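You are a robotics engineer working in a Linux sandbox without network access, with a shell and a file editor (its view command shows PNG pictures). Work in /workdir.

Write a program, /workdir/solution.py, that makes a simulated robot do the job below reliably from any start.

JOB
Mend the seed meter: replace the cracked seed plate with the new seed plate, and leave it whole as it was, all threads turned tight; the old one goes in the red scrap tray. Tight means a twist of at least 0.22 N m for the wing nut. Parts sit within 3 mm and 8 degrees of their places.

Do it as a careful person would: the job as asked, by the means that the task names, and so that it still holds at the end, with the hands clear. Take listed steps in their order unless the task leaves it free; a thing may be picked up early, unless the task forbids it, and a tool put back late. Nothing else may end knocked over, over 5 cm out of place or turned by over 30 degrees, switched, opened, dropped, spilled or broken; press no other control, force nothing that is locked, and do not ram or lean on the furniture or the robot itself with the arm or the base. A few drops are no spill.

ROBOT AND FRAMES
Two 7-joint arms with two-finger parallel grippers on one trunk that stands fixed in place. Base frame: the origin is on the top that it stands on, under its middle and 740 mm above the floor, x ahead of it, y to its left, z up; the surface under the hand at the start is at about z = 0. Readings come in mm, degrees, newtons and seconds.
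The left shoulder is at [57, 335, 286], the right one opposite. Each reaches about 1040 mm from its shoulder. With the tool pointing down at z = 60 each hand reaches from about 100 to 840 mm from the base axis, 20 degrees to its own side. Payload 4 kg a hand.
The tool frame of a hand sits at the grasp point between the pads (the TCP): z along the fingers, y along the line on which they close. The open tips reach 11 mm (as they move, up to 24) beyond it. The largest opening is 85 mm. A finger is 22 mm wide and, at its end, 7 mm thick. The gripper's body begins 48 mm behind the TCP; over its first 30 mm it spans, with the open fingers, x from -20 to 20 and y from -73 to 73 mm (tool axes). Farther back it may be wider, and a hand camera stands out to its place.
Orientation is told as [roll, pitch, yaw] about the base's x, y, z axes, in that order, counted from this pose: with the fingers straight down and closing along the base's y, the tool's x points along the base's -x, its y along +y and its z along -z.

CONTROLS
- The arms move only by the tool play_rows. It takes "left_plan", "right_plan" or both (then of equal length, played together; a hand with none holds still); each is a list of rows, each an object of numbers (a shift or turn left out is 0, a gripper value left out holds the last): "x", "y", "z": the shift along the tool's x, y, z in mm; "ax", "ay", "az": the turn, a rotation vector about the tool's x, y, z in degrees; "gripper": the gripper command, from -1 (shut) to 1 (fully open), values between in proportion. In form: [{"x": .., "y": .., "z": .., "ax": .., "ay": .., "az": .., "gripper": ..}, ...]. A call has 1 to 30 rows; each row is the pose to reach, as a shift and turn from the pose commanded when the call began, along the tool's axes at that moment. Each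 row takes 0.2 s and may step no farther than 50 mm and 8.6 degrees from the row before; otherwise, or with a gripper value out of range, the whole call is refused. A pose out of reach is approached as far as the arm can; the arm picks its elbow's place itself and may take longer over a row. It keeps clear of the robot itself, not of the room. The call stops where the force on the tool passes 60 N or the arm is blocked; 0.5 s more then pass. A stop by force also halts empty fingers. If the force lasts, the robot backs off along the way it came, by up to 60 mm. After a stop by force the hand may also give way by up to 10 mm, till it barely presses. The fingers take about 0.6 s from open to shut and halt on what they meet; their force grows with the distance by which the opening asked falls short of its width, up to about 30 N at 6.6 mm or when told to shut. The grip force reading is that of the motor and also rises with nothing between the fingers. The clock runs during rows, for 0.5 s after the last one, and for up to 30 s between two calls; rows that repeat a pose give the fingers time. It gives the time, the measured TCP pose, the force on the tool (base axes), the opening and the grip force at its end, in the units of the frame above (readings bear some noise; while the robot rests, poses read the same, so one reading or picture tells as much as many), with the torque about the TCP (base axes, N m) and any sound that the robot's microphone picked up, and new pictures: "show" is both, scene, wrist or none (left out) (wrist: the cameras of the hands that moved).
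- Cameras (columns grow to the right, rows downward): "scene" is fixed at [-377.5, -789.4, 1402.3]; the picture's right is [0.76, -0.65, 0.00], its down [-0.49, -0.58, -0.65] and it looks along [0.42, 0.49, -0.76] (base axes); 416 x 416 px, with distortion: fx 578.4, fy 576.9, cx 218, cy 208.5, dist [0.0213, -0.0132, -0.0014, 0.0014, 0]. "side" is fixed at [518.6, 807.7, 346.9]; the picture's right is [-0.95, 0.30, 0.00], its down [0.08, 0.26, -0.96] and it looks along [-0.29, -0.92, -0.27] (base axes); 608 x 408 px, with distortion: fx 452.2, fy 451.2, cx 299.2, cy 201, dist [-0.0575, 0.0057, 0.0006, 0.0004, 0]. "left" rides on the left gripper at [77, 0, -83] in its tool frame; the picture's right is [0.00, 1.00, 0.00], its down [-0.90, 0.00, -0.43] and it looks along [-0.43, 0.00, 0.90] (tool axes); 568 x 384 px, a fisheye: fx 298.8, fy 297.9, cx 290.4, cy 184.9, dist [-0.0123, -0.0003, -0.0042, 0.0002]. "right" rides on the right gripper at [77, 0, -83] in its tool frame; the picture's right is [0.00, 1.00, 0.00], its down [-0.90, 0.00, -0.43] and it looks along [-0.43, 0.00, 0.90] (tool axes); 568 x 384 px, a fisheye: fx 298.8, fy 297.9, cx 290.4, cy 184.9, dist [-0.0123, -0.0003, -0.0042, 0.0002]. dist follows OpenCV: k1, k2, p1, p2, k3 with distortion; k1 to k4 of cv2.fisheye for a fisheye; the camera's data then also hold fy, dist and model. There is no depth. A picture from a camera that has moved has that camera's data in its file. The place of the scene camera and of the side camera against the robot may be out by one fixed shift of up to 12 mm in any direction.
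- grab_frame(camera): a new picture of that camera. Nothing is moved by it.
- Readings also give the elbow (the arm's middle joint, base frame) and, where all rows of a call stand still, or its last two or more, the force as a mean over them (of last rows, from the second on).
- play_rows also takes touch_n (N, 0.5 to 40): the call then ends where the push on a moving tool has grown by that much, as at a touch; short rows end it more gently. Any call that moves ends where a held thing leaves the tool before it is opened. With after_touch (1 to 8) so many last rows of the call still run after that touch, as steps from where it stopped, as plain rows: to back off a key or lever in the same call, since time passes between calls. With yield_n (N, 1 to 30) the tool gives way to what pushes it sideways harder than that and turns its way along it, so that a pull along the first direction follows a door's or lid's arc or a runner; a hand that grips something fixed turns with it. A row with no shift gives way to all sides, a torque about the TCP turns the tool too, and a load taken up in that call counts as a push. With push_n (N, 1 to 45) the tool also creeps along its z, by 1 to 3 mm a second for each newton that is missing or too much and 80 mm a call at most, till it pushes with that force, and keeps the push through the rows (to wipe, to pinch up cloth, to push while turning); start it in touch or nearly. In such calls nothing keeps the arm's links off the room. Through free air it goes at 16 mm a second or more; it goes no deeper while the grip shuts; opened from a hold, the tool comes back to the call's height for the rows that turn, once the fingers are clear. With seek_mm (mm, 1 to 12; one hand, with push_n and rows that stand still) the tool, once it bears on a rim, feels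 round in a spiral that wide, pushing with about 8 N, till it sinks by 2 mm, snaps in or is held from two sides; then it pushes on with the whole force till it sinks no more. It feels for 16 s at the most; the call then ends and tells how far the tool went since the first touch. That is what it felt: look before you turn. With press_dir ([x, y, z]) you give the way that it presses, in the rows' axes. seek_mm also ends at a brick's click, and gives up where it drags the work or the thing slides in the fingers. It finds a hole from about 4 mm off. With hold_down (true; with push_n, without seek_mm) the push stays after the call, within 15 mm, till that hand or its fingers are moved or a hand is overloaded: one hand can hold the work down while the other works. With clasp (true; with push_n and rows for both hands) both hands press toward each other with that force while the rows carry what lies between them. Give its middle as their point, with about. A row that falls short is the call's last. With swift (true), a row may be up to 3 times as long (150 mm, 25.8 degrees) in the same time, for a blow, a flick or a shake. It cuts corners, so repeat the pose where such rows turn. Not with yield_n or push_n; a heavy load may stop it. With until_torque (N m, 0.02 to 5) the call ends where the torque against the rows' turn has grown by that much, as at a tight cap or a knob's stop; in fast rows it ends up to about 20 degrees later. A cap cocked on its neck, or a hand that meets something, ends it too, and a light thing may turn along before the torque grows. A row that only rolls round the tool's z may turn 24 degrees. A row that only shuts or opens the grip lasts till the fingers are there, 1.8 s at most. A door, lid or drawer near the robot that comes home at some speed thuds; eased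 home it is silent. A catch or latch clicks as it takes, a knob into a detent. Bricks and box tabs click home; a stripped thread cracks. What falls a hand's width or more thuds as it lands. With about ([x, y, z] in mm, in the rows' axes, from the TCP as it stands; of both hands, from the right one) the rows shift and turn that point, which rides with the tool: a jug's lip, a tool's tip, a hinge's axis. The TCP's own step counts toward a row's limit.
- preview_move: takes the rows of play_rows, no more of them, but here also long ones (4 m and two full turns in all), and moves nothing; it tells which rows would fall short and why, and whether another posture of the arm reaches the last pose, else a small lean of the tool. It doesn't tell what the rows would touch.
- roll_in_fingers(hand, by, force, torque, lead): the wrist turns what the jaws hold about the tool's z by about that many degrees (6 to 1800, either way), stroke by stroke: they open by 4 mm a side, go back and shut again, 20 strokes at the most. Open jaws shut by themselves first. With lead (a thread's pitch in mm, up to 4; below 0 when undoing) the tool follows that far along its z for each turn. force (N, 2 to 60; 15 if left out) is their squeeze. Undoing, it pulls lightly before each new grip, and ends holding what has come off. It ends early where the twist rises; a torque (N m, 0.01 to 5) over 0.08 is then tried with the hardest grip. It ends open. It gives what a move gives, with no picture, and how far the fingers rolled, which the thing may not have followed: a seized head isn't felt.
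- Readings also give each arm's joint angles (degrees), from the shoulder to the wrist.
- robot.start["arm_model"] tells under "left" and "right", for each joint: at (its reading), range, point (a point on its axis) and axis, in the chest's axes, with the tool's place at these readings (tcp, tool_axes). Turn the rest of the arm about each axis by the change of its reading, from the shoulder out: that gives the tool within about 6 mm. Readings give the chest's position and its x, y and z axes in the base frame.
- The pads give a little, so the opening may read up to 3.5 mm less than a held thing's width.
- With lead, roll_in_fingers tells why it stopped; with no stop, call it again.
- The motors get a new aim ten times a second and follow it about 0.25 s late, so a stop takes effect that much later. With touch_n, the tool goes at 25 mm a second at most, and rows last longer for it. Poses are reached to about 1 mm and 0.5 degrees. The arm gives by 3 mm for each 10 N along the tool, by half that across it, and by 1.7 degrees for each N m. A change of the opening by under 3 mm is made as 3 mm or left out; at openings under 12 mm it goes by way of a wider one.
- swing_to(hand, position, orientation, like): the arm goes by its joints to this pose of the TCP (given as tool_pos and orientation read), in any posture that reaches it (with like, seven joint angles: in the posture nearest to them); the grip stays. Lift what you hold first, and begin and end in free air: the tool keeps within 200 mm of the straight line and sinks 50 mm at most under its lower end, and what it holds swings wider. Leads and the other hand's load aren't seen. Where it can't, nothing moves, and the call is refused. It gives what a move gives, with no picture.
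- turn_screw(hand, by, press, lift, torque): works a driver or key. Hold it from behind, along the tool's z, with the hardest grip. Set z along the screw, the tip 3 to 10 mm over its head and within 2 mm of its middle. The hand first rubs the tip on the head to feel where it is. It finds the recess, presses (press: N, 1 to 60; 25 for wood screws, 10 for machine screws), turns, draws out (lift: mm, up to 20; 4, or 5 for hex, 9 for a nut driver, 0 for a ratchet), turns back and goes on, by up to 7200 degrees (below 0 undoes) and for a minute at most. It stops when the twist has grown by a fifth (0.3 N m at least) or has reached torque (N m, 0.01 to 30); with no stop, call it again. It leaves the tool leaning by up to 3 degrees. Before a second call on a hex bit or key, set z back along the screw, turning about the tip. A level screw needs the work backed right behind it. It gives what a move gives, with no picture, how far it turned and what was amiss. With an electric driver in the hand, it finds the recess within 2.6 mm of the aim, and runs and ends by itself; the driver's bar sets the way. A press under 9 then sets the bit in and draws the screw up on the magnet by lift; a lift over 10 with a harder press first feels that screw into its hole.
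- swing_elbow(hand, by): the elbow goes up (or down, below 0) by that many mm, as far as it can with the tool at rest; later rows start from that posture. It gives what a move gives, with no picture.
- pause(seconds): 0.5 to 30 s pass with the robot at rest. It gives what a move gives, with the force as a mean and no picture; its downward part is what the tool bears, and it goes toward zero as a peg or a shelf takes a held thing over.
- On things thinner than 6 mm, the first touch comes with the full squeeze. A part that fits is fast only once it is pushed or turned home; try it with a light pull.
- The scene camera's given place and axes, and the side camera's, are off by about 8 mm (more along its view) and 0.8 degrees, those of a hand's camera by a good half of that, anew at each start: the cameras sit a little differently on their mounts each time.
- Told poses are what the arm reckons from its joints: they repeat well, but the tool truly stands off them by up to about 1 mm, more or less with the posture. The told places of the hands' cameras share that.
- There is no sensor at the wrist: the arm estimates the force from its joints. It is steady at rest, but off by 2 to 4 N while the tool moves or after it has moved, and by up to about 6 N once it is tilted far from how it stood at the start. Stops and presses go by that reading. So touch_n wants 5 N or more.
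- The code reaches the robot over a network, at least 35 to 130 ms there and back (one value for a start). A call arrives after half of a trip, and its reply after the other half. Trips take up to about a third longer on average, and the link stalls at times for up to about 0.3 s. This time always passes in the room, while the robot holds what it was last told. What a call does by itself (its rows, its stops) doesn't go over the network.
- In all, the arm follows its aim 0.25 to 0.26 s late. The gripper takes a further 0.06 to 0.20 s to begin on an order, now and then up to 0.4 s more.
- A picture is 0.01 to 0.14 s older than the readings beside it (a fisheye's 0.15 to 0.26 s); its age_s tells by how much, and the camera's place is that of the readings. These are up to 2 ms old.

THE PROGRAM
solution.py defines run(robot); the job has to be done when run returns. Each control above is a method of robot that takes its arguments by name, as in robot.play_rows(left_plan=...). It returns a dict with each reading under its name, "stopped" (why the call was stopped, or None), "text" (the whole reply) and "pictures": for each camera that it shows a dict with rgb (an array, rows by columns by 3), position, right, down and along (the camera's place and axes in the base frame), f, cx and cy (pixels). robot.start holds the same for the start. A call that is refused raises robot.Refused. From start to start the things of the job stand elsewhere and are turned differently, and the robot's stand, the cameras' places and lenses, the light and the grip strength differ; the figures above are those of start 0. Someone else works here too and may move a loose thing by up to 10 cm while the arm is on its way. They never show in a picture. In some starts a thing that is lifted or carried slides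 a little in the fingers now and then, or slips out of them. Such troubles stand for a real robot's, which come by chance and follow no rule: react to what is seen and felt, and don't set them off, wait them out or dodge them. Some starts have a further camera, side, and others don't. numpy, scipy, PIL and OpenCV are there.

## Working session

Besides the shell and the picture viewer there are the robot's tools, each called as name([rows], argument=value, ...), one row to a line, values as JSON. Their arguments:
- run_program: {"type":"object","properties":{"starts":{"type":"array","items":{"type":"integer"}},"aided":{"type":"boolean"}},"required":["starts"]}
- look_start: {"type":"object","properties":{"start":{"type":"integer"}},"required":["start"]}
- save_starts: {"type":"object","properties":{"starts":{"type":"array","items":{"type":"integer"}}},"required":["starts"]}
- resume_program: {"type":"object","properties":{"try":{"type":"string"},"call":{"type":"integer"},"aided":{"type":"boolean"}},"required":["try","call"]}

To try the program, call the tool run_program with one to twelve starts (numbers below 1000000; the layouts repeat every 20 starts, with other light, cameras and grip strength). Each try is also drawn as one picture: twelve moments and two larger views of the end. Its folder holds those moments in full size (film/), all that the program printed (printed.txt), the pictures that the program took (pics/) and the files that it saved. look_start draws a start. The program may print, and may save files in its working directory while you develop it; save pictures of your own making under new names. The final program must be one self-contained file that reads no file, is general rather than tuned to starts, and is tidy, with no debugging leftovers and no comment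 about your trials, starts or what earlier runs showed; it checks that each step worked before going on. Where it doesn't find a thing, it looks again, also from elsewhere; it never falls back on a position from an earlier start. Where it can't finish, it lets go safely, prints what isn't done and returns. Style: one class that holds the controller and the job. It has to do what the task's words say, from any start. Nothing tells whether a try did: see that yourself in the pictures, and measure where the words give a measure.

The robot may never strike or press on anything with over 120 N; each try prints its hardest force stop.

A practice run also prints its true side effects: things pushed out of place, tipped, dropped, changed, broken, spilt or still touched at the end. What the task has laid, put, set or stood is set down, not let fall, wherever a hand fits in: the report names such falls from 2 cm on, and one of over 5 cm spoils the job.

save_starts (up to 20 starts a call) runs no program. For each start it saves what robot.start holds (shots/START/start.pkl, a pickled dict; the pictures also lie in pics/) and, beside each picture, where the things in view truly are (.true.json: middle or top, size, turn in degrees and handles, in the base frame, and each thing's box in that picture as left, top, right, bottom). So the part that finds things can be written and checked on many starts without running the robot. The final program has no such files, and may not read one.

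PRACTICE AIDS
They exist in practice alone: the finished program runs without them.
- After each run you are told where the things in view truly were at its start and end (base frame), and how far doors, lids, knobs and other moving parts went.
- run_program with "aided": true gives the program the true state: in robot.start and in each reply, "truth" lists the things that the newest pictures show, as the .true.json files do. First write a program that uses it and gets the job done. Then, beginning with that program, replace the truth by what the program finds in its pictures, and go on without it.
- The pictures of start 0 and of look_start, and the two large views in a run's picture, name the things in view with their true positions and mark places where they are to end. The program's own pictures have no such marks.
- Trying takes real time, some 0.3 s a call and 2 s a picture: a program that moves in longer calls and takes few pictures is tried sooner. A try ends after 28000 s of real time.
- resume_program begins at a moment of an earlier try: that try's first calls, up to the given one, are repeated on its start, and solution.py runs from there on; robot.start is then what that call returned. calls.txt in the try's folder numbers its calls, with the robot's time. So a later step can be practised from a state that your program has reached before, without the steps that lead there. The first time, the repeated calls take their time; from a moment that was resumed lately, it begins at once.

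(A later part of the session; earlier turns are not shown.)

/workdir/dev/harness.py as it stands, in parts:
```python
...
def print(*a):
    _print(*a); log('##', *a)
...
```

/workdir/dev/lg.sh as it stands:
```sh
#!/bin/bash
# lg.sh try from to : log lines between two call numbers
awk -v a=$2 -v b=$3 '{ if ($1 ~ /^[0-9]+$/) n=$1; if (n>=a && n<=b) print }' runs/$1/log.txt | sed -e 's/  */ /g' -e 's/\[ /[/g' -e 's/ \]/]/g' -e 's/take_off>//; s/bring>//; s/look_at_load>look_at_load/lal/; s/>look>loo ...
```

```bash
cd /workdir; dev/lg.sh 014_start0 49 104 190 | grep -v "LOOK\|look_round" | cut -c1-200 | head -70
```

```text
49 148.1 unscrew_nut>move l [289.9 50. 125.5] [0.4 -0.1 -67.5] w 17.2 F [0.1 0.1 -0.9] Tz -0.17 J [100 40 74 119 -46 58 -113] MOVED nut [290.0, 49.0, 100.0]->[290.0, 50.0, 109.0] yaw 89.0 ti
51 149.6 unscrew_nut>lift>move l [291.1 51.9 129.8] [0.2 -2.4 -67.5] w 42.3 F [-1.1 -1.1 0.] Tz -0.07 J [100 38 75 121 -48 56 -111] MOVED nut [290.0, 50.0, 109.0]->[290.0, 50.0, 97.0] yaw 91
## DROP nut lift 51 [-0. -0. 97.] 0
52 unscrew_nut>lift>move EXC the nut slipped out of the fingers time_s: 151.2 | left_tool_pos: [292.0, 51.8, 130.5] | left_orientation: [0.4, -2.5, -67.6] | left_force: [1.3, -1.4, 3.0] | le
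## take off the wing nut: the nut slipped out of the fingers
53 152.3 free_hand>grip l [291. 51.7 129.7] [-0.1 -2.7 -67.6] w 14.0 F [-1.2 -1.1 -0.5] Tz 0.0 J [100 38 75 121 -48 56 -111] 
54 153.1 free_hand>rise>move l [290.9 51.4 170.1] [-0.1 -2.8 -67.5] w 14.0 F [2.3 -0.3 -1.9] Tz -0.14 J [104 34 80 118 -41 60 -116] 
 note nut 0.93 [290. 50.4 85.8] yaw 93.7 tilt 0.2 ('err', ([0.1, 0.4, -0.2]), 94.0, 0)
64 178.6 unscrew_nut>reach_for_nut>travel>move l [290.3 50.6 169.9] [-0.1 0. 129.6] w 54.5 F [0.5 -0.1 0.9] Tz -0.05 J [40 18 -13 114 6 49 -6] 
 meter [290.1 50.3 -0.2] -0.19
 note nut 0.94 [289.9 50.2 85.9] yaw 93.6 tilt 0.3 ('err', ([-0.1, 0.2, -0.1]), 94.0, 0)
66 183.3 unscrew_nut>reach_for_nut>travel>swing l [290.1 50.8 169.6] [0.3 0. -154.1] w 54.5 F [-0.6 -0.8 0.6] Tz 0.03 J [51 17 1 114 0 48 -76] 
67 184.5 unscrew_nut>reach_for_nut>travel>move l [290.9 49.8 170.3] [-0.2 -0.2 -154.1] w 54.5 F [-0.7 0.9 -0.1] Tz 0.07 J [51 18 1 114 -1 49 -76] 
68 186.1 unscrew_nut>reach_for_nut>twist l [291.1 49.3 170.7] [0.1 -0.3 116.1] w 54.5 F [-1.6 -0.6 -0.9] Tz 0.0 J [4 35 -69 112 38 60 -26] 
69 187.1 unscrew_nut>reach_for_nut>move l [288.8 50.8 143.7] [-0.1 0. 116.1] w 54.5 F [-2. -0.7 0.3] Tz 0.03 J [6 36 -65 115 41 56 -29] 
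70 187.8 unscrew_nut>reach_for_nut>grasp>move l [290.1 50.1 144.] [-0.1 0. 116.2] w 54.5 F [-1.5 -0.5 0.4] Tz 0.02 J [6 37 -65 115 41 56 -29] 
71 190.0 unscrew_nut>reach_for_nut>grasp>move l [290. 50.4 113.9] [-0.1 0. 116.1] w 54.5 F [-1.7 1.6 0.8] Tz 0.02 J [9 39 -61 117 45 51 -32] 
72 191.6 unscrew_nut>reach_for_nut>grasp>grip l [290.1 50.4 114.] [-0.1 0. 116.1] w 16.8 F [-1.8 1.4 1.] Tz 0.05 J [9 39 -61 117 45 51 -32] 
73 194.4 unscrew_nut>turn_nut>twist l [305.8 62.8 116.2] [1.1 1.3 -106.] w 0.0 F [1.9 1.5 -0.9] Tz 0.0 J [80 27 42 119 -25 42 -96] stopped in row 8 (left hand): the held thing left the tool;
## take off the wing nut: the fingers lost the wing nut
74 195.8 free_hand>grip l [307.2 63. 116.9] [1.1 0.7 -105.9] w 14.5 F [4.1 -0.2 -0.3] Tz -0.02 J [79 27 42 120 -25 42 -95] 
75 196.8 free_hand>rise>move l [304.5 62.8 168.9] [0.9 0.7 -106.] w 14.0 F [0.4 -1.3 0.7] Tz -0.05 J [84 21 46 116 -18 50 -102] 
 note nut 0.92 [290.1 50.5 85.5] yaw 94.0 tilt 0.2 ('err', ([0.1, 0.5, -0.5]), 94.0, 0)
84 218.1 unscrew_nut>reach_for_nut>travel>move l [290.2 50. 170.1] [-0.3 0.1 129.5] w 54.1 F [-0.9 -1.8 1.3] Tz 0.0 J [41 18 -12 114 6 49 -6] 
 meter [289.9 50.3 -0.2] -0.19
 note nut 0.93 [289.6 50.4 85.6] yaw 93.9 tilt 0.2 ('err', ([-0.4, 0.4, -0.4]), 94.0, 0)
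86 222.7 unscrew_nut>reach_for_nut>travel>swing l [289.9 50.4 169.5] [0.1 0.1 -153.8] w 54.1 F [1. -2.2 0.6] Tz -0.17 J [51 17 1 114 0 48 -76] 
87 223.8 unscrew_nut>reach_for_nut>travel>move l [289.8 50.2 170.6] [0.1 0.1 -153.3] w 54.1 F [0. -0.8 0.1] Tz -0.12 J [52 17 1 114 0 49 -77] 
88 225.5 unscrew_nut>reach_for_nut>twist l [290.1 50.4 171.] [-0.1 0.2 116.3] w 54.1 F [1.1 0.9 1.] Tz -0.01 J [4 35 -69 112 38 60 -26] 
89 226.5 unscrew_nut>reach_for_nut>move l [289.5 50.2 142.8] [0.1 -0.3 116.5] w 54.1 F [-1.7 -0.7 -1.9] Tz -0.05 J [7 37 -65 114 41 56 -29] 
90 227.2 unscrew_nut>reach_for_nut>grasp>move l [290.7 50.5 144.2] [0.1 -0.3 116.5] w 54.1 F [-2.5 -0.8 -1.] Tz -0.04 J [6 37 -65 114 41 56 -28] 
91 229.4 unscrew_nut>reach_for_nut>grasp>move l [289. 49.9 113.2] [-0.1 0.1 116.5] w 54.1 F [0.2 -1.7 -0.2] Tz -0.07 J [9 39 -61 117 45 51 -32] 
92 231.2 unscrew_nut>reach_for_nut>grasp>grip l [289.8 50.5 113.4] [-0.2 0.1 116.6] w 16.8 F [1.6 -1. 0.4] Tz -0.05 J [9 39 -61 117 45 51 -32] 
93 234.1 unscrew_nut>turn_nut>twist l [289.4 49.9 116.] [0. -0.3 -63.2] w 17.2 F [1.8 1.7 2.] Tz -0.1 J [98 40 72 120 -48 56 -117] MOVED nut [290.0, 50.0, 97.0]->[290.0, 49.0, 99.0] yaw -85.
94 235.6 unscrew_nut>move l [289.6 50.2 126.5] [0. -0.3 -63.4] w 17.2 F [0. -0.7 -1.9] Tz -0.11 J [99 39 73 119 -46 57 -118] MOVED nut [290.0, 49.0, 99.0]->[290.0, 50.0, 109.0] yaw -85.0 til
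96 236.8 unscrew_nut>lift>move l [289.5 49.9 129.1] [-0.1 -0.3 -63.5] w 17.2 F [0.5 1.2 -2.3] Tz -0.13 J [99 39 74 119 -46 58 -118] load-err [-0. 0.8 0.1] tilt 0/0
 load nut [-0. 0.1 -0.] [0. 0. -0.] at [290.1 49.8 101.1] yaw -85.1 tilt 0.4
 goal nut set_down [347.5 216.2 28.] -90 pitch 0 tilt 0 cost 4
98 239.7 put_down>move l [347.2 216.7 130.7] [-0.1 0.1 -89.7] w 17.2 F [-0.2 -1.5 0.2] Tz -0.05 J [72 27 68 128 -35 47 -71] load-err [0.7 0.5 -0.3] tilt 0/0
99 241.5 put_down>set_down>move l [347.4 216.3 45.3] [0.1 -0.1 -90.3] w 17.2 F [0.3 1.3 1.3] Tz -0.07 J [57 37 49 133 -55 34 -54] load-err [1. 0. 0.3] tilt 0/0
100 243.8 put_down>set_down>move l [347.9 216.1 28.2] [0.1 -0.1 -90.3] w 17.2 F [1.5 1.1 -0.3] Tz 0.0 J [55 40 46 133 -61 32 -48] stopped in row 8 (left hand): the force on the tool changed 
101 245.0 put_down>release>grip l [347.9 216. 28.2] [0.1 -0.1 -90.3] w 39.1 F [1.3 0.7 -0.8] Tz 0.0 J [55 40 46 134 -61 32 -48] 
102 246.7 put_down>release>move l [347.6 216. 87.9] [0.1 -0.1 -90.3] w 39.1 F [1.8 0.4 -0.5] Tz 0.09 J [64 32 59 131 -45 40 -62] 
 note nut 0.90 [348.2 215.9 0.2] yaw -111.8 tilt 0.3 ('err', ([0.2, 0.9, 0.2]), -112.0, 0)
== take off the cone 246.7 call 103
 plan cone left pick [290.1 50.6 81.] -150 pitch 0 w 52 cost 2 cpu 1.7
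104 249.6 approach>travel>rise>move l [347.8 216. 169.8] [0.3 -0.1 -90.1] w 39.1 F [2.3 -0.8 -0.9] Tz -0.01 J [78 22 74 124 -27 52 -78] 
```

```bash
cd /workdir; dev/lg.sh 014_start6 284 372 215 | grep -v "LOOK search\|look_round\|line_up" | cut -c1-215
```

```text
284 LOOK lift
285 620.7 fit>lift>move l [344.4 119.9 130.1] [0. -4.5 89.7] w 42.5 F [-0.2 2.8 0.1] Tz -0.13 J [40 22 1 116 4 44 48] MOVED nut [348.0, 123.0, 11.0]->[322.0, 139.0, 9.0] yaw -131.0 tilt 90
## DROP nut lift 285 [32. 190. 9.] 90
286 tighten_nut>fit>lift>move EXC the nut slipped out of the fingers time_s: 622.2 | left_tool_pos: [344.3, 120.0, 129.9] | left_orientation: [0.0, -4.5, 89.7] | left_force: [-0.2, 2.8, 0.0] | left_mean force: [-0.2
## put on and tighten the wing nut: the nut slipped out of the fingers
287 623.4 free_hand>grip l [344.3 119.9 129.9] [0. -4.5 89.7] w 14.0 F [-0.1 2.8 0.1] Tz -0.13 J [40 22 1 116 4 44 48] 
288 624.3 free_hand>rise>move l [344.2 119.7 171.] [-0.1 -4.4 89.7] w 14.0 F [0.3 1.3 0.2] Tz -0.09 J [40 18 1 113 4 52 48] 
 note nut 0.82 [329.8 130.9 9.] yaw -110.3 tilt 88.3 ('err', ([-0.5, -0.8, 0.4]), -131.0, 90)
 plan nut left pick [317.7 131.5 27.7] -131 pitch 24 w 19 cost 38 cpu 0.6
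296 647.1 approach>travel>swing l [318.5 131.6 170.1] [0.1 23.8 -131.3] w 84.6 F [-0.2 1.9 -0.4] Tz -0.08 J [68 18 12 120 25 52 -123] 
297 648.7 approach>travel>move l [317.4 132.4 72.4] [-0.1 24.3 -131.2] w 41.3 F [1.1 3.4 -1.3] Tz -0.11 J [70 32 14 126 30 34 -132] 
298 LOOK approach
 note nut 0.92 [330.2 131.2 9.4] yaw -110.4 tilt 88.4 ('err', ([-0. , -0.5, 0.7]), -131.0, 90)
299 649.8 fit>grasp>move l [317.9 131.6 57.6] [-0.2 24.3 -131.2] w 41.3 F [0.6 1.9 0.3] Tz 0.07 J [70 34 15 126 30 31 -134] 
300 651.8 fit>grasp>move l [317.9 131.8 27.7] [0.2 23.7 -131.] w 41.3 F [-0.7 2.1 -0.9] Tz 0.02 J [71 39 17 128 31 24 -136] 
301 653.2 fit>grasp>grip l [318.2 131.3 29.1] [0.3 23.7 -130.9] w 16.4 F [-1.5 3.3 1.2] Tz -0.12 J [71 39 17 128 31 25 -136] MOVED nut [322.0, 139.0, 9.0]->[319.0, 138.0, 9.0] yaw -117.0 tilt 90
302 LOOK lift
303 655.7 fit>lift>move l [318. 131.1 130.5] [0.3 23.7 -131.] w 13.3 F [-0.1 4.1 -0.4] Tz -0.15 J [69 23 13 123 26 44 -126] load-err [4.8 1.2 2.1] tilt 91/88
304 LOOK lal load-err [4.8 1.2 2.1] tilt 91/88
 load nut SLID [0.4 -1.6 -4.2] [0.1 -18.8 -0.3] at [328. 131. 114.8] yaw -92.0 tilt 88.6
 goal nut set_down [289.1 119.6 36.9] -120 pitch 0 tilt 89 cost 358
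305 658.2 fit>put_down>move l [290. 119.7 137.8] [-0.2 0.1 -119.8] w 13.3 F [0.8 1.2 -0.5] Tz 0.11 J [46 16 5 125 -2 40 -100] load-err [3.8 4.3 4.1] tilt 91/88
306 660.1 put_down>set_down>move l [288.6 119. 55.] [0. 0. -119.8] w 13.3 F [0.1 1.4 -0.5] Tz 0.09 J [45 28 4 131 -5 21 -98] load-err [3.5 3.6 4.3] tilt 91/89
307 662.5 put_down>set_down>move l [288.9 120.6 35.] [0. 0. -120.3] w 12.9 F [0. 1.8 1.4] Tz 0.11 J [44 31 3 132 -5 17 -97] stopped in row 8 (left hand): the force on the tool changed by as much as was asked; the c 
308 663.9 put_down>release>grip l [288.9 120.5 35.] [0. 0. -120.3] w 38.2 F [0. 1.7 1.2] Tz 0.12 J [44 31 3 132 -5 17 -97] MOVED nut [282.0, 118.0, 14.0]->[281.0, 116.0, 9.0] yaw -123.0 tilt 90
309 665.6 put_down>release>move l [288.9 120.7 95.5] [0. 0. -120.3] w 38.2 F [0.5 1.2 0.] Tz -0.07 J [46 21 5 129 -4 30 -98] 
 note nut 0.80 [290.5 109.9 9.5] yaw -102.4 tilt 90.1 ('err', ([0.1, -0.2, 0.5]), -123.0, 90)
 plan nut right pick [275.4 119.4 23.1] -32 pitch 0 w 44 cost 73 cpu 0.6
319 689.4 approach>use>move l [318.4 95.4 390.2] [0. 0.4 137.7] w 85.0 F [-0.6 0.8 -0.8] Tz -0.02 J [25 5 -19 86 2 89 -2] 
320 695.0 approach>use>swing l [86.3 629.1 389.8] [-0.1 0.1 -4.9] w 85.0 F [0.1 0.9 0.1] Tz 0.03 J [-76 -2 8 93 0 89 -90] 
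321 704.8 approach>travel>swing r [211.4 -14.6 389.9] [-0.2 0.2 -32.3] w 56.2 F [0. 0.1 1.2] Tz 0.12 J [62 5 -2 86 0 89 84] 
322 706.6 approach>travel>move r [276.2 119.9 170.8] [-0.2 -0.2 -32.3] w 65.9 F [0.1 0.2 0.7] Tz 0.08 J [63 33 -2 87 2 60 82] 
323 708.3 approach>travel>move r [275.4 120.2 67.6] [0.4 0.1 -31.8] w 65.9 F [0.4 0.3 0.6] Tz 0.12 J [63 41 -2 94 1 44 83] 
324 LOOK approach
 note nut 0.81 [290.5 110.5 9.6] yaw -104.2 tilt 90.3 ('err', ([0.4, 0.6, 0.5]), -123.0, 90)
325 709.4 fit>grasp>move r [275.8 119.8 53.8] [-0.1 -0.1 -32.3] w 65.9 F [-0.3 -0.2 2.] Tz 0.17 J [63 43 -1 94 2 43 82] 
326 711.6 fit>grasp>move r [276.1 120.5 22.6] [-0.1 -0.1 -32.4] w 65.9 F [-0.2 0.6 0.3] Tz 0.09 J [63 46 -2 95 2 39 82] 
327 713.5 fit>grasp>grip r [276. 120.6 22.8] [-0.1 -0.1 -32.4] w 43.3 F [-0.3 0.8 0.3] Tz 0.08 J [63 46 -2 95 2 39 82] 
328 LOOK lift
329 716.0 fit>lift>move r [275.9 120.5 124.8] [-0.1 -0.1 -32.4] w 43.3 F [-0.2 1. 0.3] Tz -0.06 J [63 36 -2 91 1 53 82] load-err [-0.1 0.5 0.6] tilt 90/90
330 LOOK lal load-err [-0.1 0.5 0.6] tilt 90/90
 load nut [-0.1 0.1 -0.1] [-0. 0. 0.1] at [291.1 111.3 111.8] yaw -105.3 tilt 90.4
331 PREVIEW every row is in reach
 goal nut set_down [127.2 -125. 24.9] -30 pitch 68 tilt 22 cost 254
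332 719.5 fit>put_down>move r [127. -125.8 122.4] [0. 0. -29.8] w 43.3 F [0.9 0.2 1.] Tz 0.13 J [66 8 -6 142 2 30 77] load-err [0.3 0.5 0.3] tilt 90/90
333 722.9 fit>put_down>move r [127.6 -124.7 127.4] [-0.2 67.9 -30.2] w 43.3 F [0.6 2.3 3.6] Tz 0.2 J [-11 55 -29 129 -26 55 157] load-err [0.7 0.8 0.2] tilt 22/22
334 724.7 put_down>set_down>move r [126.8 -125.2 42.9] [0.2 68.3 -29.9] w 43.3 F [0.9 2.6 3.9] Tz 0.47 J [-13 72 -31 125 -16 44 154] load-err [0.8 0.4 0.7] tilt 21/22
335 tighten_nut>fit>put_down>set_down>move EXC the nut slipped out of the fingers time_s: 726.9 | left_tool_pos: [86.6, 629.2, 389.8] | left_orientation: [-0.1, 0.1, -5.0] | left_force: [0.5, 1.3, -0.2] | left_wrist
## put on and tighten the wing nut: the nut slipped out of the fingers
336 728.8 free_hand>grip r [126.3 -124.1 21.5] [-0.1 68.1 -30.1] w 32.0 F [1.9 1.7 4.] Tz 0.42 J [-13 75 -30 124 -15 42 154] MOVED nut [118.0, -120.0, 31.0]->[141.0, -132.0, 11.0] yaw -30.0 tilt 0
337 730.2 free_hand>rise>move r [126.5 -124.5 168.4] [-0.2 67.5 -30.] w 32.0 F [2.2 1.9 4.6] Tz 0.21 J [-18 51 -41 130 -22 57 146] 
338 732.9 free_hand>rise>move r [126.7 -123.8 168.4] [0.1 0.4 -30.1] w 32.0 F [-0.8 0.6 2.1] Tz 0.01 J [27 2 -44 136 1 43 78] 
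 note nut 0.86 [141.9 -132.6 0.3] yaw 150.8 tilt 1.0 ('err', ([0.8, -0.4, 0.3]), -30.0, 0)
 plan nut left pick [141.6 -132.2 28.3] 173 pitch 1 w 17 cost 28 cpu 0.5
347 756.5 approach>use>move r [160.3 5.6 390.4] [0. -0.1 -107.] w 85.0 F [0.4 0.2 1.3] Tz 0.0 J [57 6 -19 85 2 89 -2] 
348 764.2 approach>use>swing r [86.3 -628.7 390.1] [0.2 -0.2 5.] w 85.0 F [0.4 1.5 0.4] Tz -0.05 J [-80 -2 5 93 0 89 -90] 
349 771.8 approach>travel>swing l [120.8 -14.4 389.6] [0. 0.2 173.6] w 85.0 F [0.3 0.4 -2.1] Tz -0.02 J [75 5 -6 86 1 89 -74] 
350 773.6 approach>travel>move l [139.6 -132.5 169.8] [0.6 0.7 173.1] w 38.6 F [1.1 2.4 -1.] Tz 0.12 J [79 29 -2 95 2 56 -75] 
351 775.3 approach>travel>move l [142. -132.1 73.8] [0.8 0.8 173.1] w 38.6 F [0.4 2.1 1.] Tz -0.04 J [79 38 -2 101 3 40 -75] 
352 LOOK approach
 note nut 0.93 [141.2 -133.4 0.4] yaw 150.6 tilt 0.9 ('err', ([0.1, -1.3, 0.4]), -30.0, 0)
353 776.3 fit>grasp>move l [140.5 -132.8 58.] [0.5 0.4 173.1] w 38.6 F [0.9 1.7 -0.4] Tz 0.16 J [79 40 -2 101 2 39 -75] 
354 778.4 fit>grasp>move l [140.8 -133.2 28.9] [0.5 0.4 173.1] w 38.6 F [0.2 0.1 0.4] Tz 0.2 J [79 43 -2 102 2 35 -75] 
355 779.8 fit>grasp>grip l [141. -133.6 29.] [0.9 0.8 173.1] w 17.2 F [-0.6 0.3 0.7] Tz 0.19 J [79 43 -2 102 3 34 -76] MOVED nut [141.0, -132.0, 11.0]->[141.0, -134.0, 11.0] yaw -29.0 tilt 1
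356 LOOK lift
357 782.2 fit>lift>move l [141.2 -134.3 130.7] [0.9 0.8 173.1] w 17.2 F [-0.2 1.8 -0.6] Tz -0.11 J [79 32 -2 98 2 49 -75] load-err [0.6 -1.1 0.1] tilt 1/1
358 LOOK lal load-err [0.6 -1.1 1.1] tilt 1/1
 load nut [0.1 -0.1 0.1] [-0.1 -0. 0.] at [141.8 -135.1 102.] yaw 151.7 tilt 0.8
 goal nut insert [289.7 -50.4 106.8] 172 pitch 0 tilt 0 cost 10
359 785.0 fit>put_down>move l [288.9 -49.6 131.] [-0.1 0.1 171.8] w 17.2 F [0.4 1.6 0.3] Tz -0.1 J [57 30 -2 102 2 48 -52] load-err [0.2 -1. 0.3] tilt 1/1
361 LOOK lal load-err [0.2 -1. -0.3] tilt 1/1
 load nut [-0. 0.2 -0.] [0. -0. 0.] at [289.2 -50. 95.7] yaw 150.4 tilt 0.5
 meter [290.1 -50.9 0.1] 0.21
363 LOOK lal load-err [0.2 -0.4 0.1] tilt 1/0
 load nut [0.1 -0. 0.1] [-0. -0.1 0.] at [290.3 -51.5 96.] yaw 150.4 tilt 0.2
 meter [289.9 -50.8 -0.2] 0.16
365 LOOK lal load-err [0.5 -1.2 -0.2] tilt 1/0
 load nut [-0. -0.1 0.] [-0. 0. -0.] at [290.5 -50.1 95.8] yaw 150.4 tilt 0.3
 meter [290. -50.8 -0.3] 0.15
367 LOOK lal load-err [0.6 -1. 0.7] tilt 1/0
 load nut [-0.1 -0.2 -0.] [-0.1 0.1 -0.] at [289.6 -50.8 96.7] yaw 150.4 tilt 0.3
 meter [289.9 -50.7 -0.2] 0.16
368 792.8 put_down>insert>move l [289.6 -50.1 114.6] [0.2 0.6 171.8] w 17.2 F [0.3 2.5 5.2] Tz 0.16 J [58 31 -2 104 2 45 -52] load-err [0.1 -0.5 -0.2] tilt 0/0
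369 794.4 put_down>release>grip l [289.6 -50. 114.6] [0.2 0.6 171.8] w 39.4 F [0.2 0.9 0.2] Tz 0.17 J [58 31 -2 104 2 45 -52] 
370 796.2 put_down>release>move l [289.4 -51.1 172.8] [0.2 0.6 171.8] w 39.4 F [1. 1.7 0.5] Tz -0.02 J [57 26 -2 99 2 54 -52] 
371 LOOK put_down
 note nut 0.93 [290.1 -51. 85.8] yaw 150.1 tilt 0.3 ('err', ([0.1, -1. , -0.2]), -30.0, 0)
== check the work 796.2 call 371
## The seed meter is mended.
== withdraw the hand 796.2 call 371
372 798.5 withdraw>move l [240.5 30.9 389.8] [0. 0. 171.8] w 39.4 F [1.2 1.5 1.2] Tz -0.04 J [56 5 -4 86 0 89 -51] 
## sim 798.5 real 1661 calls 372
```

```bash
cd /workdir; for s in 8 13 3 6; do echo start $s; dev/lg.sh 014_start$s 47 78 300 | grep "DROP\|grasp>grip\|turn_nut\|unscrew_nut>move\|note nut\|grasp>move" | cut -c1-300; done; sed -n 72,76p runs/014_start0/calls.txt | cut -c1-600
```

```text
start 8
47 160.5 unscrew_nut>turn_nut>twist l [289.3 98.8 116.6] [0.6 -0.2 -68.] w 16.8 F [-1.6 4.7 0.4] Tz 0.1 J [100 47 87 127 -54 63 -95] MOVED nut [290.0, 100.0, 97.0]->[290.0, 99.0, 100.0] yaw 90.0 tilt 1
48 162.3 unscrew_nut>move l [289. 99. 125.6] [0.4 -0.2 -68.4] w 16.8 F [0. 0.9 -0.8] Tz 0.03 J [101 46 88 126 -52 64 -96] MOVED nut [290.0, 99.0, 100.0]->[289.0, 99.0, 109.0] yaw 90.0 tilt 1
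## DROP nut lift 50 [0. 1. 97.] 0
 note nut 0.91 [289.6 99.3 85.7] yaw 88.3 tilt 0.4 ('err', ([-0.4, -0.8, -0.3]), 89.0, 0)
 note nut 0.97 [289.7 99.2 85.8] yaw 88.3 tilt 0.2 ('err', ([-0.3, -0.8, -0.2]), 89.0, 0)
69 201.4 unscrew_nut>reach_for_nut>grasp>move l [289.7 99.1 143.1] [0.2 -0.1 111.] w 54.3 F [1.1 2.8 0.4] Tz 0.09 J [-1 31 -64 121 36 51 -15] 
70 203.4 unscrew_nut>reach_for_nut>grasp>move l [290.1 99.3 113.8] [0.2 -0.1 111.] w 54.3 F [-0.6 0.7 0.8] Tz 0.14 J [3 34 -59 123 41 46 -19] 
71 204.8 unscrew_nut>reach_for_nut>grasp>grip l [289.9 99.3 114.] [-0.2 -0.2 111.] w 16.8 F [-1.3 0.4 1.7] Tz 0.17 J [3 34 -58 123 41 46 -19] 
72 208.5 unscrew_nut>turn_nut>twist l [289.3 99.4 117.1] [0.2 0. -69.1] w 28.5 F [0.5 -1.6 2.9] Tz 0.27 J [97 37 75 126 -46 53 -104] MOVED nut [290.0, 100.0, 97.0]->[289.0, 85.0, 98.0] yaw -153.0 tilt 26
start 13
48 150.2 unscrew_nut>turn_nut>twist l [289. -100.5 116.1] [0.4 -0.2 -67.6] w 17.0 F [0.4 2.3 -0.4] Tz -0.04 J [100 52 68 96 -51 69 -132] MOVED nut [290.0, -100.0, 97.0]->[289.0, -100.0, 100.0] yaw 91.0 tilt 1
49 151.8 unscrew_nut>move l [288.9 -99.9 125.2] [0.2 0.1 -67.7] w 17.0 F [-1.7 2. -1.6] Tz -0.18 J [100 51 68 95 -50 70 -132] MOVED nut [289.0, -100.0, 100.0]->[289.0, -99.0, 109.0] yaw 90.0 tilt 0
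## DROP nut lift 51 [0. -0. 97.] 0
 note nut 0.92 [289.6 -99.9 85.2] yaw 89.8 tilt 0.2 ('err', ([-0.4, 0.1, -0.8]), 90.0, 0)
 note nut 0.93 [289.5 -99.6 85.1] yaw 89.7 tilt 0.2 ('err', ([-0.5, 0.5, -0.9]), 90.0, 0)
70 193.5 unscrew_nut>reach_for_nut>grasp>move l [290.1 -100.3 143.4] [-0.2 -0.1 112.] w 54.0 F [-2.7 2.3 1.6] Tz 0.01 J [27 52 -66 91 49 71 -34] 
71 196.5 unscrew_nut>reach_for_nut>grasp>move l [290.2 -99. 113.3] [-0.2 0. 112.] w 54.0 F [-1.9 2.7 0.2] Tz 0.16 J [27 54 -64 93 52 68 -36] 
72 197.8 unscrew_nut>reach_for_nut>grasp>grip l [289.4 -99.9 113.1] [-0.1 0. 112.] w 16.6 F [-4. 1.9 -1.3] Tz 0.14 J [27 54 -64 93 52 68 -36] 
73 200.8 unscrew_nut>turn_nut>twist l [278. -115.1 119.] [-0.3 -2.5 -109.5] w 0.0 F [-3.2 0. -0.9] Tz -0.04 J [85 39 37 95 -30 55 -108] stopped in row 8 (left hand): the held thing left the tool; the commanded pose is now the MOVED nut [290.0, -100.0, 97.0]->[290.0, -99.0, 98.0] yaw 118.0 tilt 6
start 3
48 145.2 unscrew_nut>turn_nut>twist l [289.4 -49.9 115.9] [0. -0.2 -67.9] w 16.8 F [-0.1 -3.8 0.5] Tz -0.01 J [100 48 69 105 -50 65 -125] MOVED nut [290.0, -50.0, 97.0]->[290.0, -49.0, 99.0] yaw 90.0 tilt 0
49 146.9 unscrew_nut>move l [289.7 -48.4 125.8] [0. 0.1 -68.1] w 16.8 F [-0.8 -1.7 -1.4] Tz -0.04 J [100 47 70 104 -49 66 -125] MOVED nut [290.0, -49.0, 99.0]->[290.0, -48.0, 109.0] yaw 89.0 tilt 0
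## DROP nut lift 51 [1. -1. 97.] 0
 note nut 0.93 [289.3 -49.2 85.1] yaw 87.8 tilt 0.3 ('err', ([-0.7, 0.8, 0.1]), 88.0, 0)
 note nut 0.93 [289.3 -49.4 85.1] yaw 88.0 tilt 0.3 ('err', ([-0.7, 0.7, 0.1]), 88.0, 0)
70 187.2 unscrew_nut>reach_for_nut>grasp>move l [289.3 -49.2 143.] [-0.2 0. 110.6] w 54.1 F [0.7 -0.7 0.4] Tz -0.2 J [20 47 -66 100 47 66 -32] 
71 189.2 unscrew_nut>reach_for_nut>grasp>move l [289.6 -49.6 112.7] [0.3 0.1 110.2] w 54.1 F [-0.1 -0.2 0.3] Tz -0.09 J [21 49 -63 102 50 62 -33] 
72 190.8 unscrew_nut>reach_for_nut>grasp>grip l [289.7 -49.7 112.9] [0.3 0.1 110.2] w 16.8 F [-0.2 -0.5 0.5] Tz -0.08 J [21 49 -63 102 50 62 -33] 
73 193.7 unscrew_nut>turn_nut>twist l [288.5 -47.1 115.7] [-0.3 0.5 -69.5] w 17.2 F [-5.2 8.5 1.1] Tz -0.18 J [99 48 68 104 -49 65 -124] 
74 195.2 unscrew_nut>move l [289.6 -50.1 126.1] [-0.3 0. -69.7] w 17.2 F [-1.2 -0.5 -0.4] Tz -0.07 J [100 47 69 104 -48 66 -124] MOVED nut [290.0, -51.0, 97.0]->[291.0, -54.0, 108.0] yaw -91.0 tilt 0
start 6
48 154.1 unscrew_nut>turn_nut>twist l [289.5 -51. 115.2] [0.1 0.4 -67.5] w 17.2 F [1.1 1.7 0.] Tz 0.1 J [100 49 71 104 -51 66 -125] MOVED nut [290.0, -50.0, 97.0]->[290.0, -51.0, 100.0] yaw 91.0 tilt 1
49 156.1 unscrew_nut>move l [289.9 -51.2 124.6] [-0.1 0.3 -67.7] w 17.2 F [-0.8 1.3 -0.3] Tz -0.06 J [101 48 71 104 -50 67 -125] MOVED nut [290.0, -51.0, 100.0]->[290.0, -51.0, 109.0] yaw 91.0 tilt 1
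## DROP nut lift 51 [-0. 1. 97.] 0
 note nut 0.95 [290. -50.8 85.3] yaw 89.9 tilt 0.4 ('err', ([0. , -0.7, -0.7]), 90.0, 0)
 note nut 0.95 [289.7 -50.6 85.4] yaw 89.8 tilt 0.5 ('err', ([-0.2, -0.5, -0.6]), 90.0, 0)
70 199.7 unscrew_nut>reach_for_nut>grasp>move l [290.2 -50.3 143.7] [0.3 -0.1 112.2] w 54.2 F [0.5 1.4 -1.] Tz 0.18 J [20 47 -66 99 47 66 -33] 
71 201.9 unscrew_nut>reach_for_nut>grasp>move l [289.3 -51.2 113.3] [-0.2 0.1 112.3] w 54.2 F [0.2 -0.5 -0.1] Tz 0.1 J [22 50 -64 102 50 62 -36] 
72 203.5 unscrew_nut>reach_for_nut>grasp>grip l [290.2 -51. 113.3] [-0.3 0.1 112.3] w 16.8 F [2.8 1.8 -0.5] Tz 0.09 J [22 49 -64 102 50 63 -36] 
73 206.7 unscrew_nut>turn_nut>twist l [289.8 -51.5 117.3] [0.3 -0.2 -67.4] w 16.8 F [0.7 4. 3.7] Tz 0.04 J [100 48 69 104 -50 64 -126] MOVED nut [290.0, -50.0, 97.0]->[291.0, -53.0, 102.0] yaw -90.0 tilt 5
74 208.5 unscrew_nut>move l [289.6 -51. 125.6] [0.4 -0.2 -67.6] w 16.8 F [0.9 0.4 -1.7] Tz -0.13 J [100 47 70 104 -48 65 -126] MOVED nut [291.0, -53.0, 102.0]->[290.0, -52.0, 110.0] yaw -90.0 tilt 5
72 191.6 s play_rows
73 194.4 s play_rows
74 195.8 s play_rows
75 196.8 s play_rows
76 202.8 s swing_to
```

```bash
cd /workdir; grep -n "EXC" runs/014_start6/log.txt | tail -1 | cut -c1-200; dev/lg.sh 014_start19 296 372 200 | grep -v "LOOK search\|look_round\|line_up" | grep -A3 -B3 "EXC" | cut -c1-215
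```

```text
443:335 tighten_nut>fit>bring>put_down>set_down>move EXC the nut slipped out of the fingers time_s: 726.9 | left_tool_pos: [86.6, 629.2, 389.8] | left_orientation: [-0.1, 0.1, -5.0] | left_force: [0.5
312 576.2 fit>grasp>move r [372.5 227.5 28.2] [0.1 0.2 -135.8] w 39.2 F [-1.4 2.2 1.3] Tz -0.01 J [59 61 -5 59 5 60 -19] 
313 577.6 fit>grasp>grip r [372.6 227.5 28.3] [-0.4 0.1 -135.8] w 16.8 F [-1.1 2.7 0.9] Tz -0.07 J [58 61 -5 59 5 60 -19] 
314 LOOK lift
315 tighten_nut>fit>lift>move EXC the nut slipped out of the fingers time_s: 580.2 | left_tool_pos: [87.4, 628.9, 390.1] | left_orientation: [0.0, -0.1, -5.1] | left_force: [2.5, 0.7, 0.8] | left_wris
## put on and tighten the wing nut: the nut slipped out of the fingers
316 581.3 free_hand>grip r [372. 227.7 129.4] [-0.3 0.1 -135.8] w 14.0 F [-2.9 3.6 -0.4] Tz -0.09 J [58 54 -5 54 4 72 -19] MOVED nut [372.0, 228.0, 11.0]->[409.0, 202.0, 8.0] yaw 46.0 tilt 129
317 582.1 free_hand>rise>move r [372.1 227.4 170.4] [-0.4 0.1 -135.8] w 14.0 F [-1.9 2.7 -1.1] Tz -0.07 J [58 52 -6 50 4 78 -18] 
--
362 683.3 fit>put_down>move r [426.4 222.7 123.7] [0.3 0. -149.9] w 42.8 F [0.1 2.6 0.7] Tz 0.01 J [49 60 -24 45 22 78 -36] load-err [1.6 1.2 0.7] tilt 89/91
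363 687.0 fit>put_down>move r [426.1 224.3 127.9] [-0.5 62.2 -150.7] w 42.8 F [1.6 1.1 -2.4] Tz -0.08 J [77 49 7 109 126 43 -163] load-err [0.1 1.3 2.3] tilt 27/28
364 688.8 put_down>set_down>move r [425.7 223.8 44.4] [-0.6 62.1 -150.4] w 42.8 F [-1.6 1.3 1.] Tz -0.18 J [67 61 -8 107 132 58 -164] load-err [-0.4 0.9 1.8] tilt 27/29
365 tighten_nut>fit>put_down>set_down>move EXC the nut slipped out of the fingers time_s: 690.9 | left_tool_pos: [87.4, 628.9, 390.1] | left_orientation: [0.0, -0.1, -5.1] | left_force: [2.4, 0.7, 0.5
## put on and tighten the wing nut: the nut slipped out of the fingers
366 692.3 free_hand>grip r [425.6 224.3 21.5] [0.9 61.9 -149.1] w 30.8 F [-0.1 2.1 0.4] Tz -0.38 J [65 64 -11 105 133 61 -162] MOVED nut [433.0, 228.0, 31.0]->[422.0, 222.0, 11.0] yaw -133.0 tilt 0
367 693.7 free_hand>rise>move r [426. 224.4 170.7] [0.9 61.8 -149.] w 30.8 F [-0.8 3.7 0.] Tz -0.51 J [64 44 -13 108 120 50 -146] 
```

```bash
cd /workdir; cat > solution.py <<'E'
import numpy as np
def show(tag, r):
    t=[x for x in r['truth'] if x['name']=='wing nut']
    print(tag, r['time_s'], r['left_tool_pos'], r['left_orientation'], r['left_gripper_width'], r['left_force'], r['left_wrist_torque'][2], t and (t[0]['centre'], t[0]['yaw'], t[0]['tilt']), (r['stopped'] or '')[:50], [x for x in r['text'].split('\n') if 'sound' in x])
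def run(robot):
    show('s', robot.start)
    for i in range(8):
        r=robot.play_rows(left_plan=[dict(az=-4,z=-0.06),dict(az=-8,z=-0.12),dict(az=-8,z=-0.12)])
        show(i, r)
        if r['left_gripper_width']>22: break
    r=robot.play_rows(left_plan=[dict(z=-2*k) for k in range(1,6)], touch_n=8); show('pull', r)
E
```

```text
(no output)
```

resume_program(try="014_start0", call=72, aided=true)

```text
start 0: the program ran to its end; ended at 196 s after 4 calls; force stops 0; side effects: meter nut is still touched; picture: runs/015_start0/film.png
truly, at the start (base frame, mm): seed plate middle [243.0, 304.0, 11.0], turned 145.0 degrees; cut-off brush middle [355.0, 50.0, 51.0], turned -90.0 degrees; hub cone middle [290.0, 50.0, 68.0], turned -90.0 degrees; wing nut middle [290.0, 50.0, 89.0], turned -90.0 degrees; cracked seed plate middle [290.0, 50.0, 47.0], turned -90.0 degrees; red scrap tray top [310.0, -240.0, 4.0], turned -90.0 degrees; leaflet middle [601.0, -11.0, 133.0], turned -91.0 degrees; red scrap tray middle [310.0, -240.0, 13.0], turned -90.0 degrees
truly, at the end (base frame, mm): seed plate middle [243.0, 304.0, 11.0], turned 145.0 degrees; cut-off brush middle [355.0, 50.0, 51.0], turned -90.0 degrees; hub cone middle [290.0, 50.0, 68.0], turned -90.0 degrees; wing nut middle [290.0, 50.0, 97.0], turned 112.0 degrees; cracked seed plate middle [290.0, 50.0, 47.0], turned -90.0 degrees; red scrap tray top [310.0, -240.0, 4.0], turned -90.0 degrees; leaflet middle [601.0, -11.0, 133.0], turned -91.0 degrees; red scrap tray middle [310.0, -240.0, 13.0], turned -90.0 degrees
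s 191.6 [290.1, 50.2, 114.0] [-0.1, 0.0, 116.1] 16.8 [-1.8, 1.4, 1.0] 0.05 ([290.0, 50.0, 97.0], 94.0, 0)  []
0 192.8 [290.2, 50.0, 113.9] [0.0, 0.1, 123.4] 17.7 [1.7, 0.6, 2.4] -0.19 ([290.0, 50.0, 97.0], 94.0, 0)  []
1 193.9 [290.0, 49.7, 113.7] [0.0, 0.1, 129.5] 19.6 [2.1, -1.7, 0.6] -1.25 ([290.0, 50.0, 97.0], 94.0, 0)  []
2 195.1 [290.0, 49.7, 113.4] [0.1, 0.2, 136.9] 24.8 [1.7, -2.2, 2.3] -1.71 ([290.0, 50.0, 97.0], 94.0, 0)  []
pull 196.2 [290.1, 50.3, 113.9] [0.1, 0.0, 136.8] 17.2 [0.1, -1.4, 2.0] 0.05 ([290.0, 50.0, 97.0], 112.0, 0) stopped in row 3 (left hand): the force on the too []
```

```bash
cd /workdir; cat > solution.py <<'E'
import numpy as np
def show(tag, r):
    t=[x for x in r['truth'] if x['name']=='wing nut']
    print(tag, r['time_s'], r['left_tool_pos'], r['left_orientation'], r['left_gripper_width'], r['left_force'], r['left_wrist_torque'][2], t and (t[0]['centre'], t[0]['yaw'], t[0]['tilt']), (r['stopped'] or '')[:50], [x for x in r['text'].split('\n') if 'sound' in x])
def run(robot):
    show('s', robot.start)
    r=robot.play_rows(left_plan=[dict(z=-1),dict(z=-2),dict(z=-2)]); show('pull', r)
    for i in range(14):
        r=robot.play_rows(left_plan=[dict(az=-5,z=-0.02),dict(az=-10,z=-0.04),dict(az=-10,z=-0.04)], until_torque=0.4)
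        show(i, r)
        if r['left_gripper_width']>19: break
    r=robot.play_rows(left_plan=[dict(z=-2*k) for k in range(1,6)], touch_n=8); show('pull', r)
E
```

```text
(no output)
```

resume_program(try="014_start0", call=72, aided=true)

```text
start 0: the program ran to its end; ended at 211 s after 16 calls; force stops 0; side effects: meter nut is still touched; picture: runs/016_start0/film.png
truly, at the start (base frame, mm): seed plate middle [243.0, 304.0, 11.0], turned 145.0 degrees; cut-off brush middle [355.0, 50.0, 51.0], turned -90.0 degrees; hub cone middle [290.0, 50.0, 68.0], turned -90.0 degrees; wing nut middle [290.0, 50.0, 89.0], turned -90.0 degrees; cracked seed plate middle [290.0, 50.0, 47.0], turned -90.0 degrees; red scrap tray top [310.0, -240.0, 4.0], turned -90.0 degrees; leaflet middle [601.0, -11.0, 133.0], turned -91.0 degrees; red scrap tray middle [310.0, -240.0, 13.0], turned -90.0 degrees
truly, at the end (base frame, mm): seed plate middle [243.0, 304.0, 11.0], turned 145.0 degrees; cut-off brush middle [355.0, 50.0, 51.0], turned -90.0 degrees; hub cone middle [290.0, 50.0, 68.0], turned -90.0 degrees; wing nut middle [290.0, 51.0, 108.0], turned -127.0 degrees; cracked seed plate middle [290.0, 50.0, 47.0], turned -90.0 degrees; red scrap tray top [310.0, -240.0, 4.0], turned -90.0 degrees; leaflet middle [601.0, -11.0, 133.0], turned -91.0 degrees; red scrap tray middle [310.0, -240.0, 13.0], turned -90.0 degrees
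s 191.6 [290.1, 50.2, 114.0] [-0.1, 0.0, 116.1] 16.8 [-1.8, 1.4, 1.0] 0.05 ([290.0, 50.0, 97.0], 94.0, 0)  []
pull 192.8 [290.3, 50.1, 116.2] [-0.1, 0.1, 116.1] 16.8 [-0.4, 1.9, -0.1] -0.04 ([290.0, 50.0, 99.0], 94.0, 0)  []
0 193.9 [290.1, 50.5, 115.2] [0.0, 0.0, 125.9] 16.8 [0.5, -0.7, -0.2] 0.03 ([290.0, 50.0, 98.0], 103.0, 0)  []
1 195.1 [290.4, 50.3, 116.1] [0.0, 0.0, 136.1] 16.8 [-0.2, -1.7, 0.2] -0.03 ([290.0, 50.0, 99.0], 113.0, 0)  []
2 196.2 [290.4, 50.3, 115.6] [0.1, -0.1, 145.8] 16.8 [-0.5, -0.1, -0.4] -0.12 ([290.0, 50.0, 98.0], 123.0, 0)  []
3 197.4 [290.4, 50.2, 115.6] [0.2, -0.1, 156.0] 16.8 [0.4, -2.6, -0.8] -0.05 ([290.0, 50.0, 98.0], 133.0, 0)  []
4 198.6 [290.2, 50.3, 115.9] [0.2, -0.1, 165.8] 16.8 [2.4, 1.3, -1.0] -0.04 ([290.0, 50.0, 98.0], 143.0, 0)  []
5 199.7 [290.3, 50.1, 115.1] [0.3, -0.1, 176.0] 16.8 [0.1, 0.1, -0.5] -0.06 ([290.0, 50.0, 98.0], 153.0, 0)  []
6 200.9 [290.2, 50.1, 115.4] [0.1, 0.0, -173.8] 16.8 [-0.6, 0.1, -0.1] -0.09 ([290.0, 50.0, 98.0], 164.0, 0)  []
7 202.1 [290.0, 50.2, 115.5] [0.1, -0.1, -164.0] 16.8 [1.9, -1.2, -0.3] -0.08 ([290.0, 50.0, 98.0], 173.0, 0)  []
8 203.2 [289.9, 50.2, 115.4] [0.1, -0.1, -154.2] 16.8 [0.8, 1.1, 0.8] -0.01 ([290.0, 50.0, 98.0], -177.0, 0)  []
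9 204.4 [290.2, 50.0, 115.2] [0.2, -0.2, -144.2] 16.8 [-0.7, 0.9, -1.5] 0.02 ([290.0, 50.0, 98.0], -167.0, 0)  []
10 205.6 [290.2, 50.3, 115.7] [0.2, -0.2, -134.0] 16.8 [0.8, -1.3, -0.5] -0.03 ([290.0, 50.0, 98.0], -157.0, 0)  []
11 206.7 [290.4, 50.2, 115.2] [-0.3, -0.2, -124.1] 16.8 [0.2, 0.2, 0.1] -0.07 ([290.0, 50.0, 98.0], -147.0, 0)  []
12 207.9 [290.5, 50.3, 115.4] [0.0, -0.4, -114.1] 16.8 [-2.0, -2.5, 0.1] -0.07 ([290.0, 50.0, 98.0], -137.0, 0)  []
13 209.1 [290.4, 50.2, 115.5] [0.0, -0.1, -103.9] 16.8 [-0.3, 0.7, 0.3] 0.01 ([290.0, 50.0, 98.0], -127.0, 0)  []
pull 210.6 [290.3, 50.4, 125.6] [0.0, -0.1, -103.9] 16.8 [-1.0, -0.4, -1.1] -0.11 ([290.0, 51.0, 108.0], -127.0, 0)  []
```

```bash
cd /workdir; cat > solution.py <<'E'
import numpy as np
def show(tag, r):
    t=[x for x in r['truth'] if x['name']=='wing nut']
    print(tag, r['left_tool_pos'][2], r['left_orientation'][2], 'w', r['left_gripper_width'], 'T', r['left_wrist_torque'][2], t and t[0]['yaw'], (r['stopped'] or '')[:30], *[x for x in r['text'].split('\n') if 'sound' in x])
def run(robot):
    show('s', robot.start)
    for i in range(12):
        r=robot.play_rows(left_plan=[dict(az=-6),dict(az=-6),dict(az=-6)]); show(i, r)
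    r=robot.play_rows(left_plan=[dict(az=-15),dict(az=-30),dict(az=-30)]); show('back', r)
    r=robot.play_rows(left_plan=[dict(az=20),dict(az=40),dict(az=55),dict(az=55)]); show('play', r)
    for i in range(45):
        r=robot.play_rows(left_plan=[dict(az=3),dict(az=3),dict(az=3)]); show(i, r)
        if r['left_wrist_torque'][2]>0.75: break
    r=robot.play_rows(left_plan=[dict(gripper=0.3),dict()]); show('open', r)
E
```

```text
(no output)
```

resume_program(try="013_start0", call=23, aided=true)

```text
start 0: the program ran to its end; ended at 127 s after 60 calls; force stops 0; side effects: none; picture: runs/017_start0/film.png
truly, at the start (base frame, mm): seed plate middle [243.0, 304.0, 11.0], turned 145.0 degrees; cut-off brush middle [355.0, 50.0, 51.0], turned -90.0 degrees; hub cone middle [290.0, 50.0, 68.0], turned -90.0 degrees; wing nut middle [290.0, 50.0, 89.0], turned -90.0 degrees; cracked seed plate middle [290.0, 50.0, 47.0], turned -90.0 degrees; red scrap tray top [310.0, -240.0, 4.0], turned -90.0 degrees; leaflet middle [601.0, -11.0, 133.0], turned -91.0 degrees; red scrap tray middle [310.0, -240.0, 13.0], turned -90.0 degrees
truly, at the end (base frame, mm): seed plate middle [243.0, 304.0, 11.0], turned 145.0 degrees; cut-off brush middle [355.0, 50.0, 51.0], turned -90.0 degrees; hub cone middle [290.0, 50.0, 68.0], turned -91.0 degrees; wing nut middle [290.0, 50.0, 89.0], turned -125.0 degrees; cracked seed plate middle [290.0, 50.0, 47.0], turned -90.0 degrees; red scrap tray top [310.0, -240.0, 4.0], turned -90.0 degrees; red scrap tray middle [310.0, -240.0, 13.0], turned -90.0 degrees; leaflet middle [601.0, -11.0, 133.0], turned -91.0 degrees
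s 105.9 112.5 w 16.8 T -0.03 -90.0 
0 105.9 118.5 w 16.8 T -0.03 -84.0 
1 106.0 124.2 w 16.8 T -0.03 -79.0 
2 106.0 130.5 w 16.8 T 0.01 -72.0 
3 106.0 136.2 w 16.8 T 0.06 -67.0 
4 106.0 142.3 w 16.8 T 0.04 -60.0 
5 106.0 148.3 w 16.8 T -0.09 -54.0 
6 106.1 154.3 w 16.8 T -0.04 -48.0 
7 106.1 160.3 w 16.8 T 0.12 -42.0 
8 106.1 166.2 w 16.8 T -0.02 -37.0 
9 106.1 172.4 w 16.8 T -0.05 -30.0 
10 106.1 178.2 w 16.8 T 0.02 -25.0 
11 106.2 -175.5 w 16.8 T -0.05 -18.0 
back 106.2 -145.4 w 16.8 T -0.08 12.0 
play 106.0 159.4 w 16.8 T 0.04 -43.0 
0 106.0 156.2 w 16.8 T -0.03 -46.0 
1 106.0 153.6 w 16.8 T 0.0 -49.0 
2 106.0 150.4 w 16.8 T 0.01 -52.0 
3 106.0 147.2 w 16.8 T 0.13 -55.0 
4 106.0 144.3 w 16.8 T -0.03 -58.0 
5 106.0 141.4 w 16.8 T -0.17 -61.0 
6 106.0 138.4 w 16.8 T -0.08 -64.0 
7 106.0 135.5 w 16.8 T -0.06 -67.0 
8 105.9 132.3 w 16.8 T 0.04 -70.0 
9 105.9 129.3 w 16.8 T 0.04 -73.0 
10 105.9 126.2 w 16.8 T 0.05 -76.0 
11 105.9 123.4 w 16.8 T 0.09 -79.0 
12 105.9 120.4 w 16.8 T 0.0 -82.0 
13 105.9 117.7 w 16.8 T -0.02 -85.0 
14 105.9 114.6 w 16.8 T -0.12 -88.0 
15 105.9 111.5 w 16.8 T -0.02 -91.0 
16 105.9 108.3 w 16.8 T 0.04 -94.0 
17 105.9 105.4 w 16.8 T 0.09 -97.0 
18 105.9 102.6 w 17.2 T 0.19 -99.0 
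19 105.9 99.6 w 17.2 T 0.12 -102.0 
20 105.9 96.7 w 17.2 T 0.0 -104.0 
21 105.8 93.8 w 17.2 T 0.09 -107.0 
22 105.8 90.6 w 17.2 T 0.17 -110.0 
23 105.8 87.9 w 17.2 T -0.03 -112.0 
24 105.8 84.8 w 17.2 T 0.14 -114.0 
25 105.8 81.7 w 17.2 T 0.17 -117.0 
26 105.8 78.6 w 17.7 T 0.28 -119.0 
27 105.8 75.9 w 17.7 T 0.14 -120.0 
28 105.8 72.8 w 17.9 T 0.21 -120.0 
29 105.8 69.7 w 17.9 T 0.23 -120.0 
30 105.8 66.6 w 17.9 T 0.16 -120.0 
31 105.8 63.8 w 18.4 T 0.18 -121.0 
32 105.8 60.5 w 18.4 T 0.18 -121.0 
33 105.8 57.5 w 18.4 T 0.01 -121.0 
34 105.8 54.4 w 18.4 T 0.11 -121.0 
35 105.8 51.3 w 17.9 T -0.04 -121.0 
36 105.8 48.3 w 17.9 T -0.03 -121.0 
37 105.9 45.3 w 17.7 T -0.18 -121.0 
38 105.9 42.5 w 17.7 T -0.11 -121.0 
39 105.9 39.5 w 17.2 T -0.1 -120.0 
40 105.9 36.6 w 16.8 T 0.1 -121.0 
41 105.9 33.6 w 17.2 T 0.1 -121.0 
42 105.9 30.8 w 17.7 T 0.16 -121.0 
43 105.9 27.8 w 17.7 T 0.11 -122.0 
44 105.9 24.7 w 17.7 T 0.07 -125.0 
open 105.8 24.2 w 55.7 T -0.16 -125.0
```

```bash
cd /workdir; cat > solution.py <<'E'
import numpy as np
def show(tag, r):
    t=[x for x in r['truth'] if x['name']=='wing nut']
    print(tag, r['left_orientation'][2], 'w', r['left_gripper_width'], 'T', r['left_wrist_torque'][2], t and t[0]['yaw'], (r['stopped'] or '')[:30], *[x for x in r['text'].split('\n') if 'sound' in x])
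def run(robot):
    show('s', robot.start)
    r=robot.play_rows(left_plan=[dict(gripper=0.3),dict(az=22),dict(az=45),dict(az=45)]); show('open', r)
    r=robot.play_rows(left_plan=[dict(gripper=-1),dict()]); show('shut', r)
    for i in range(45):
        r=robot.play_rows(left_plan=[dict(az=3),dict(az=3),dict(az=3)]); show(i, r)
        if r['left_wrist_torque'][2]>1.6 or r['left_gripper_width']>23: break
    r=robot.play_rows(left_plan=[dict(gripper=0.3),dict()]); show('open', r)
E
```

```text
(no output)
```

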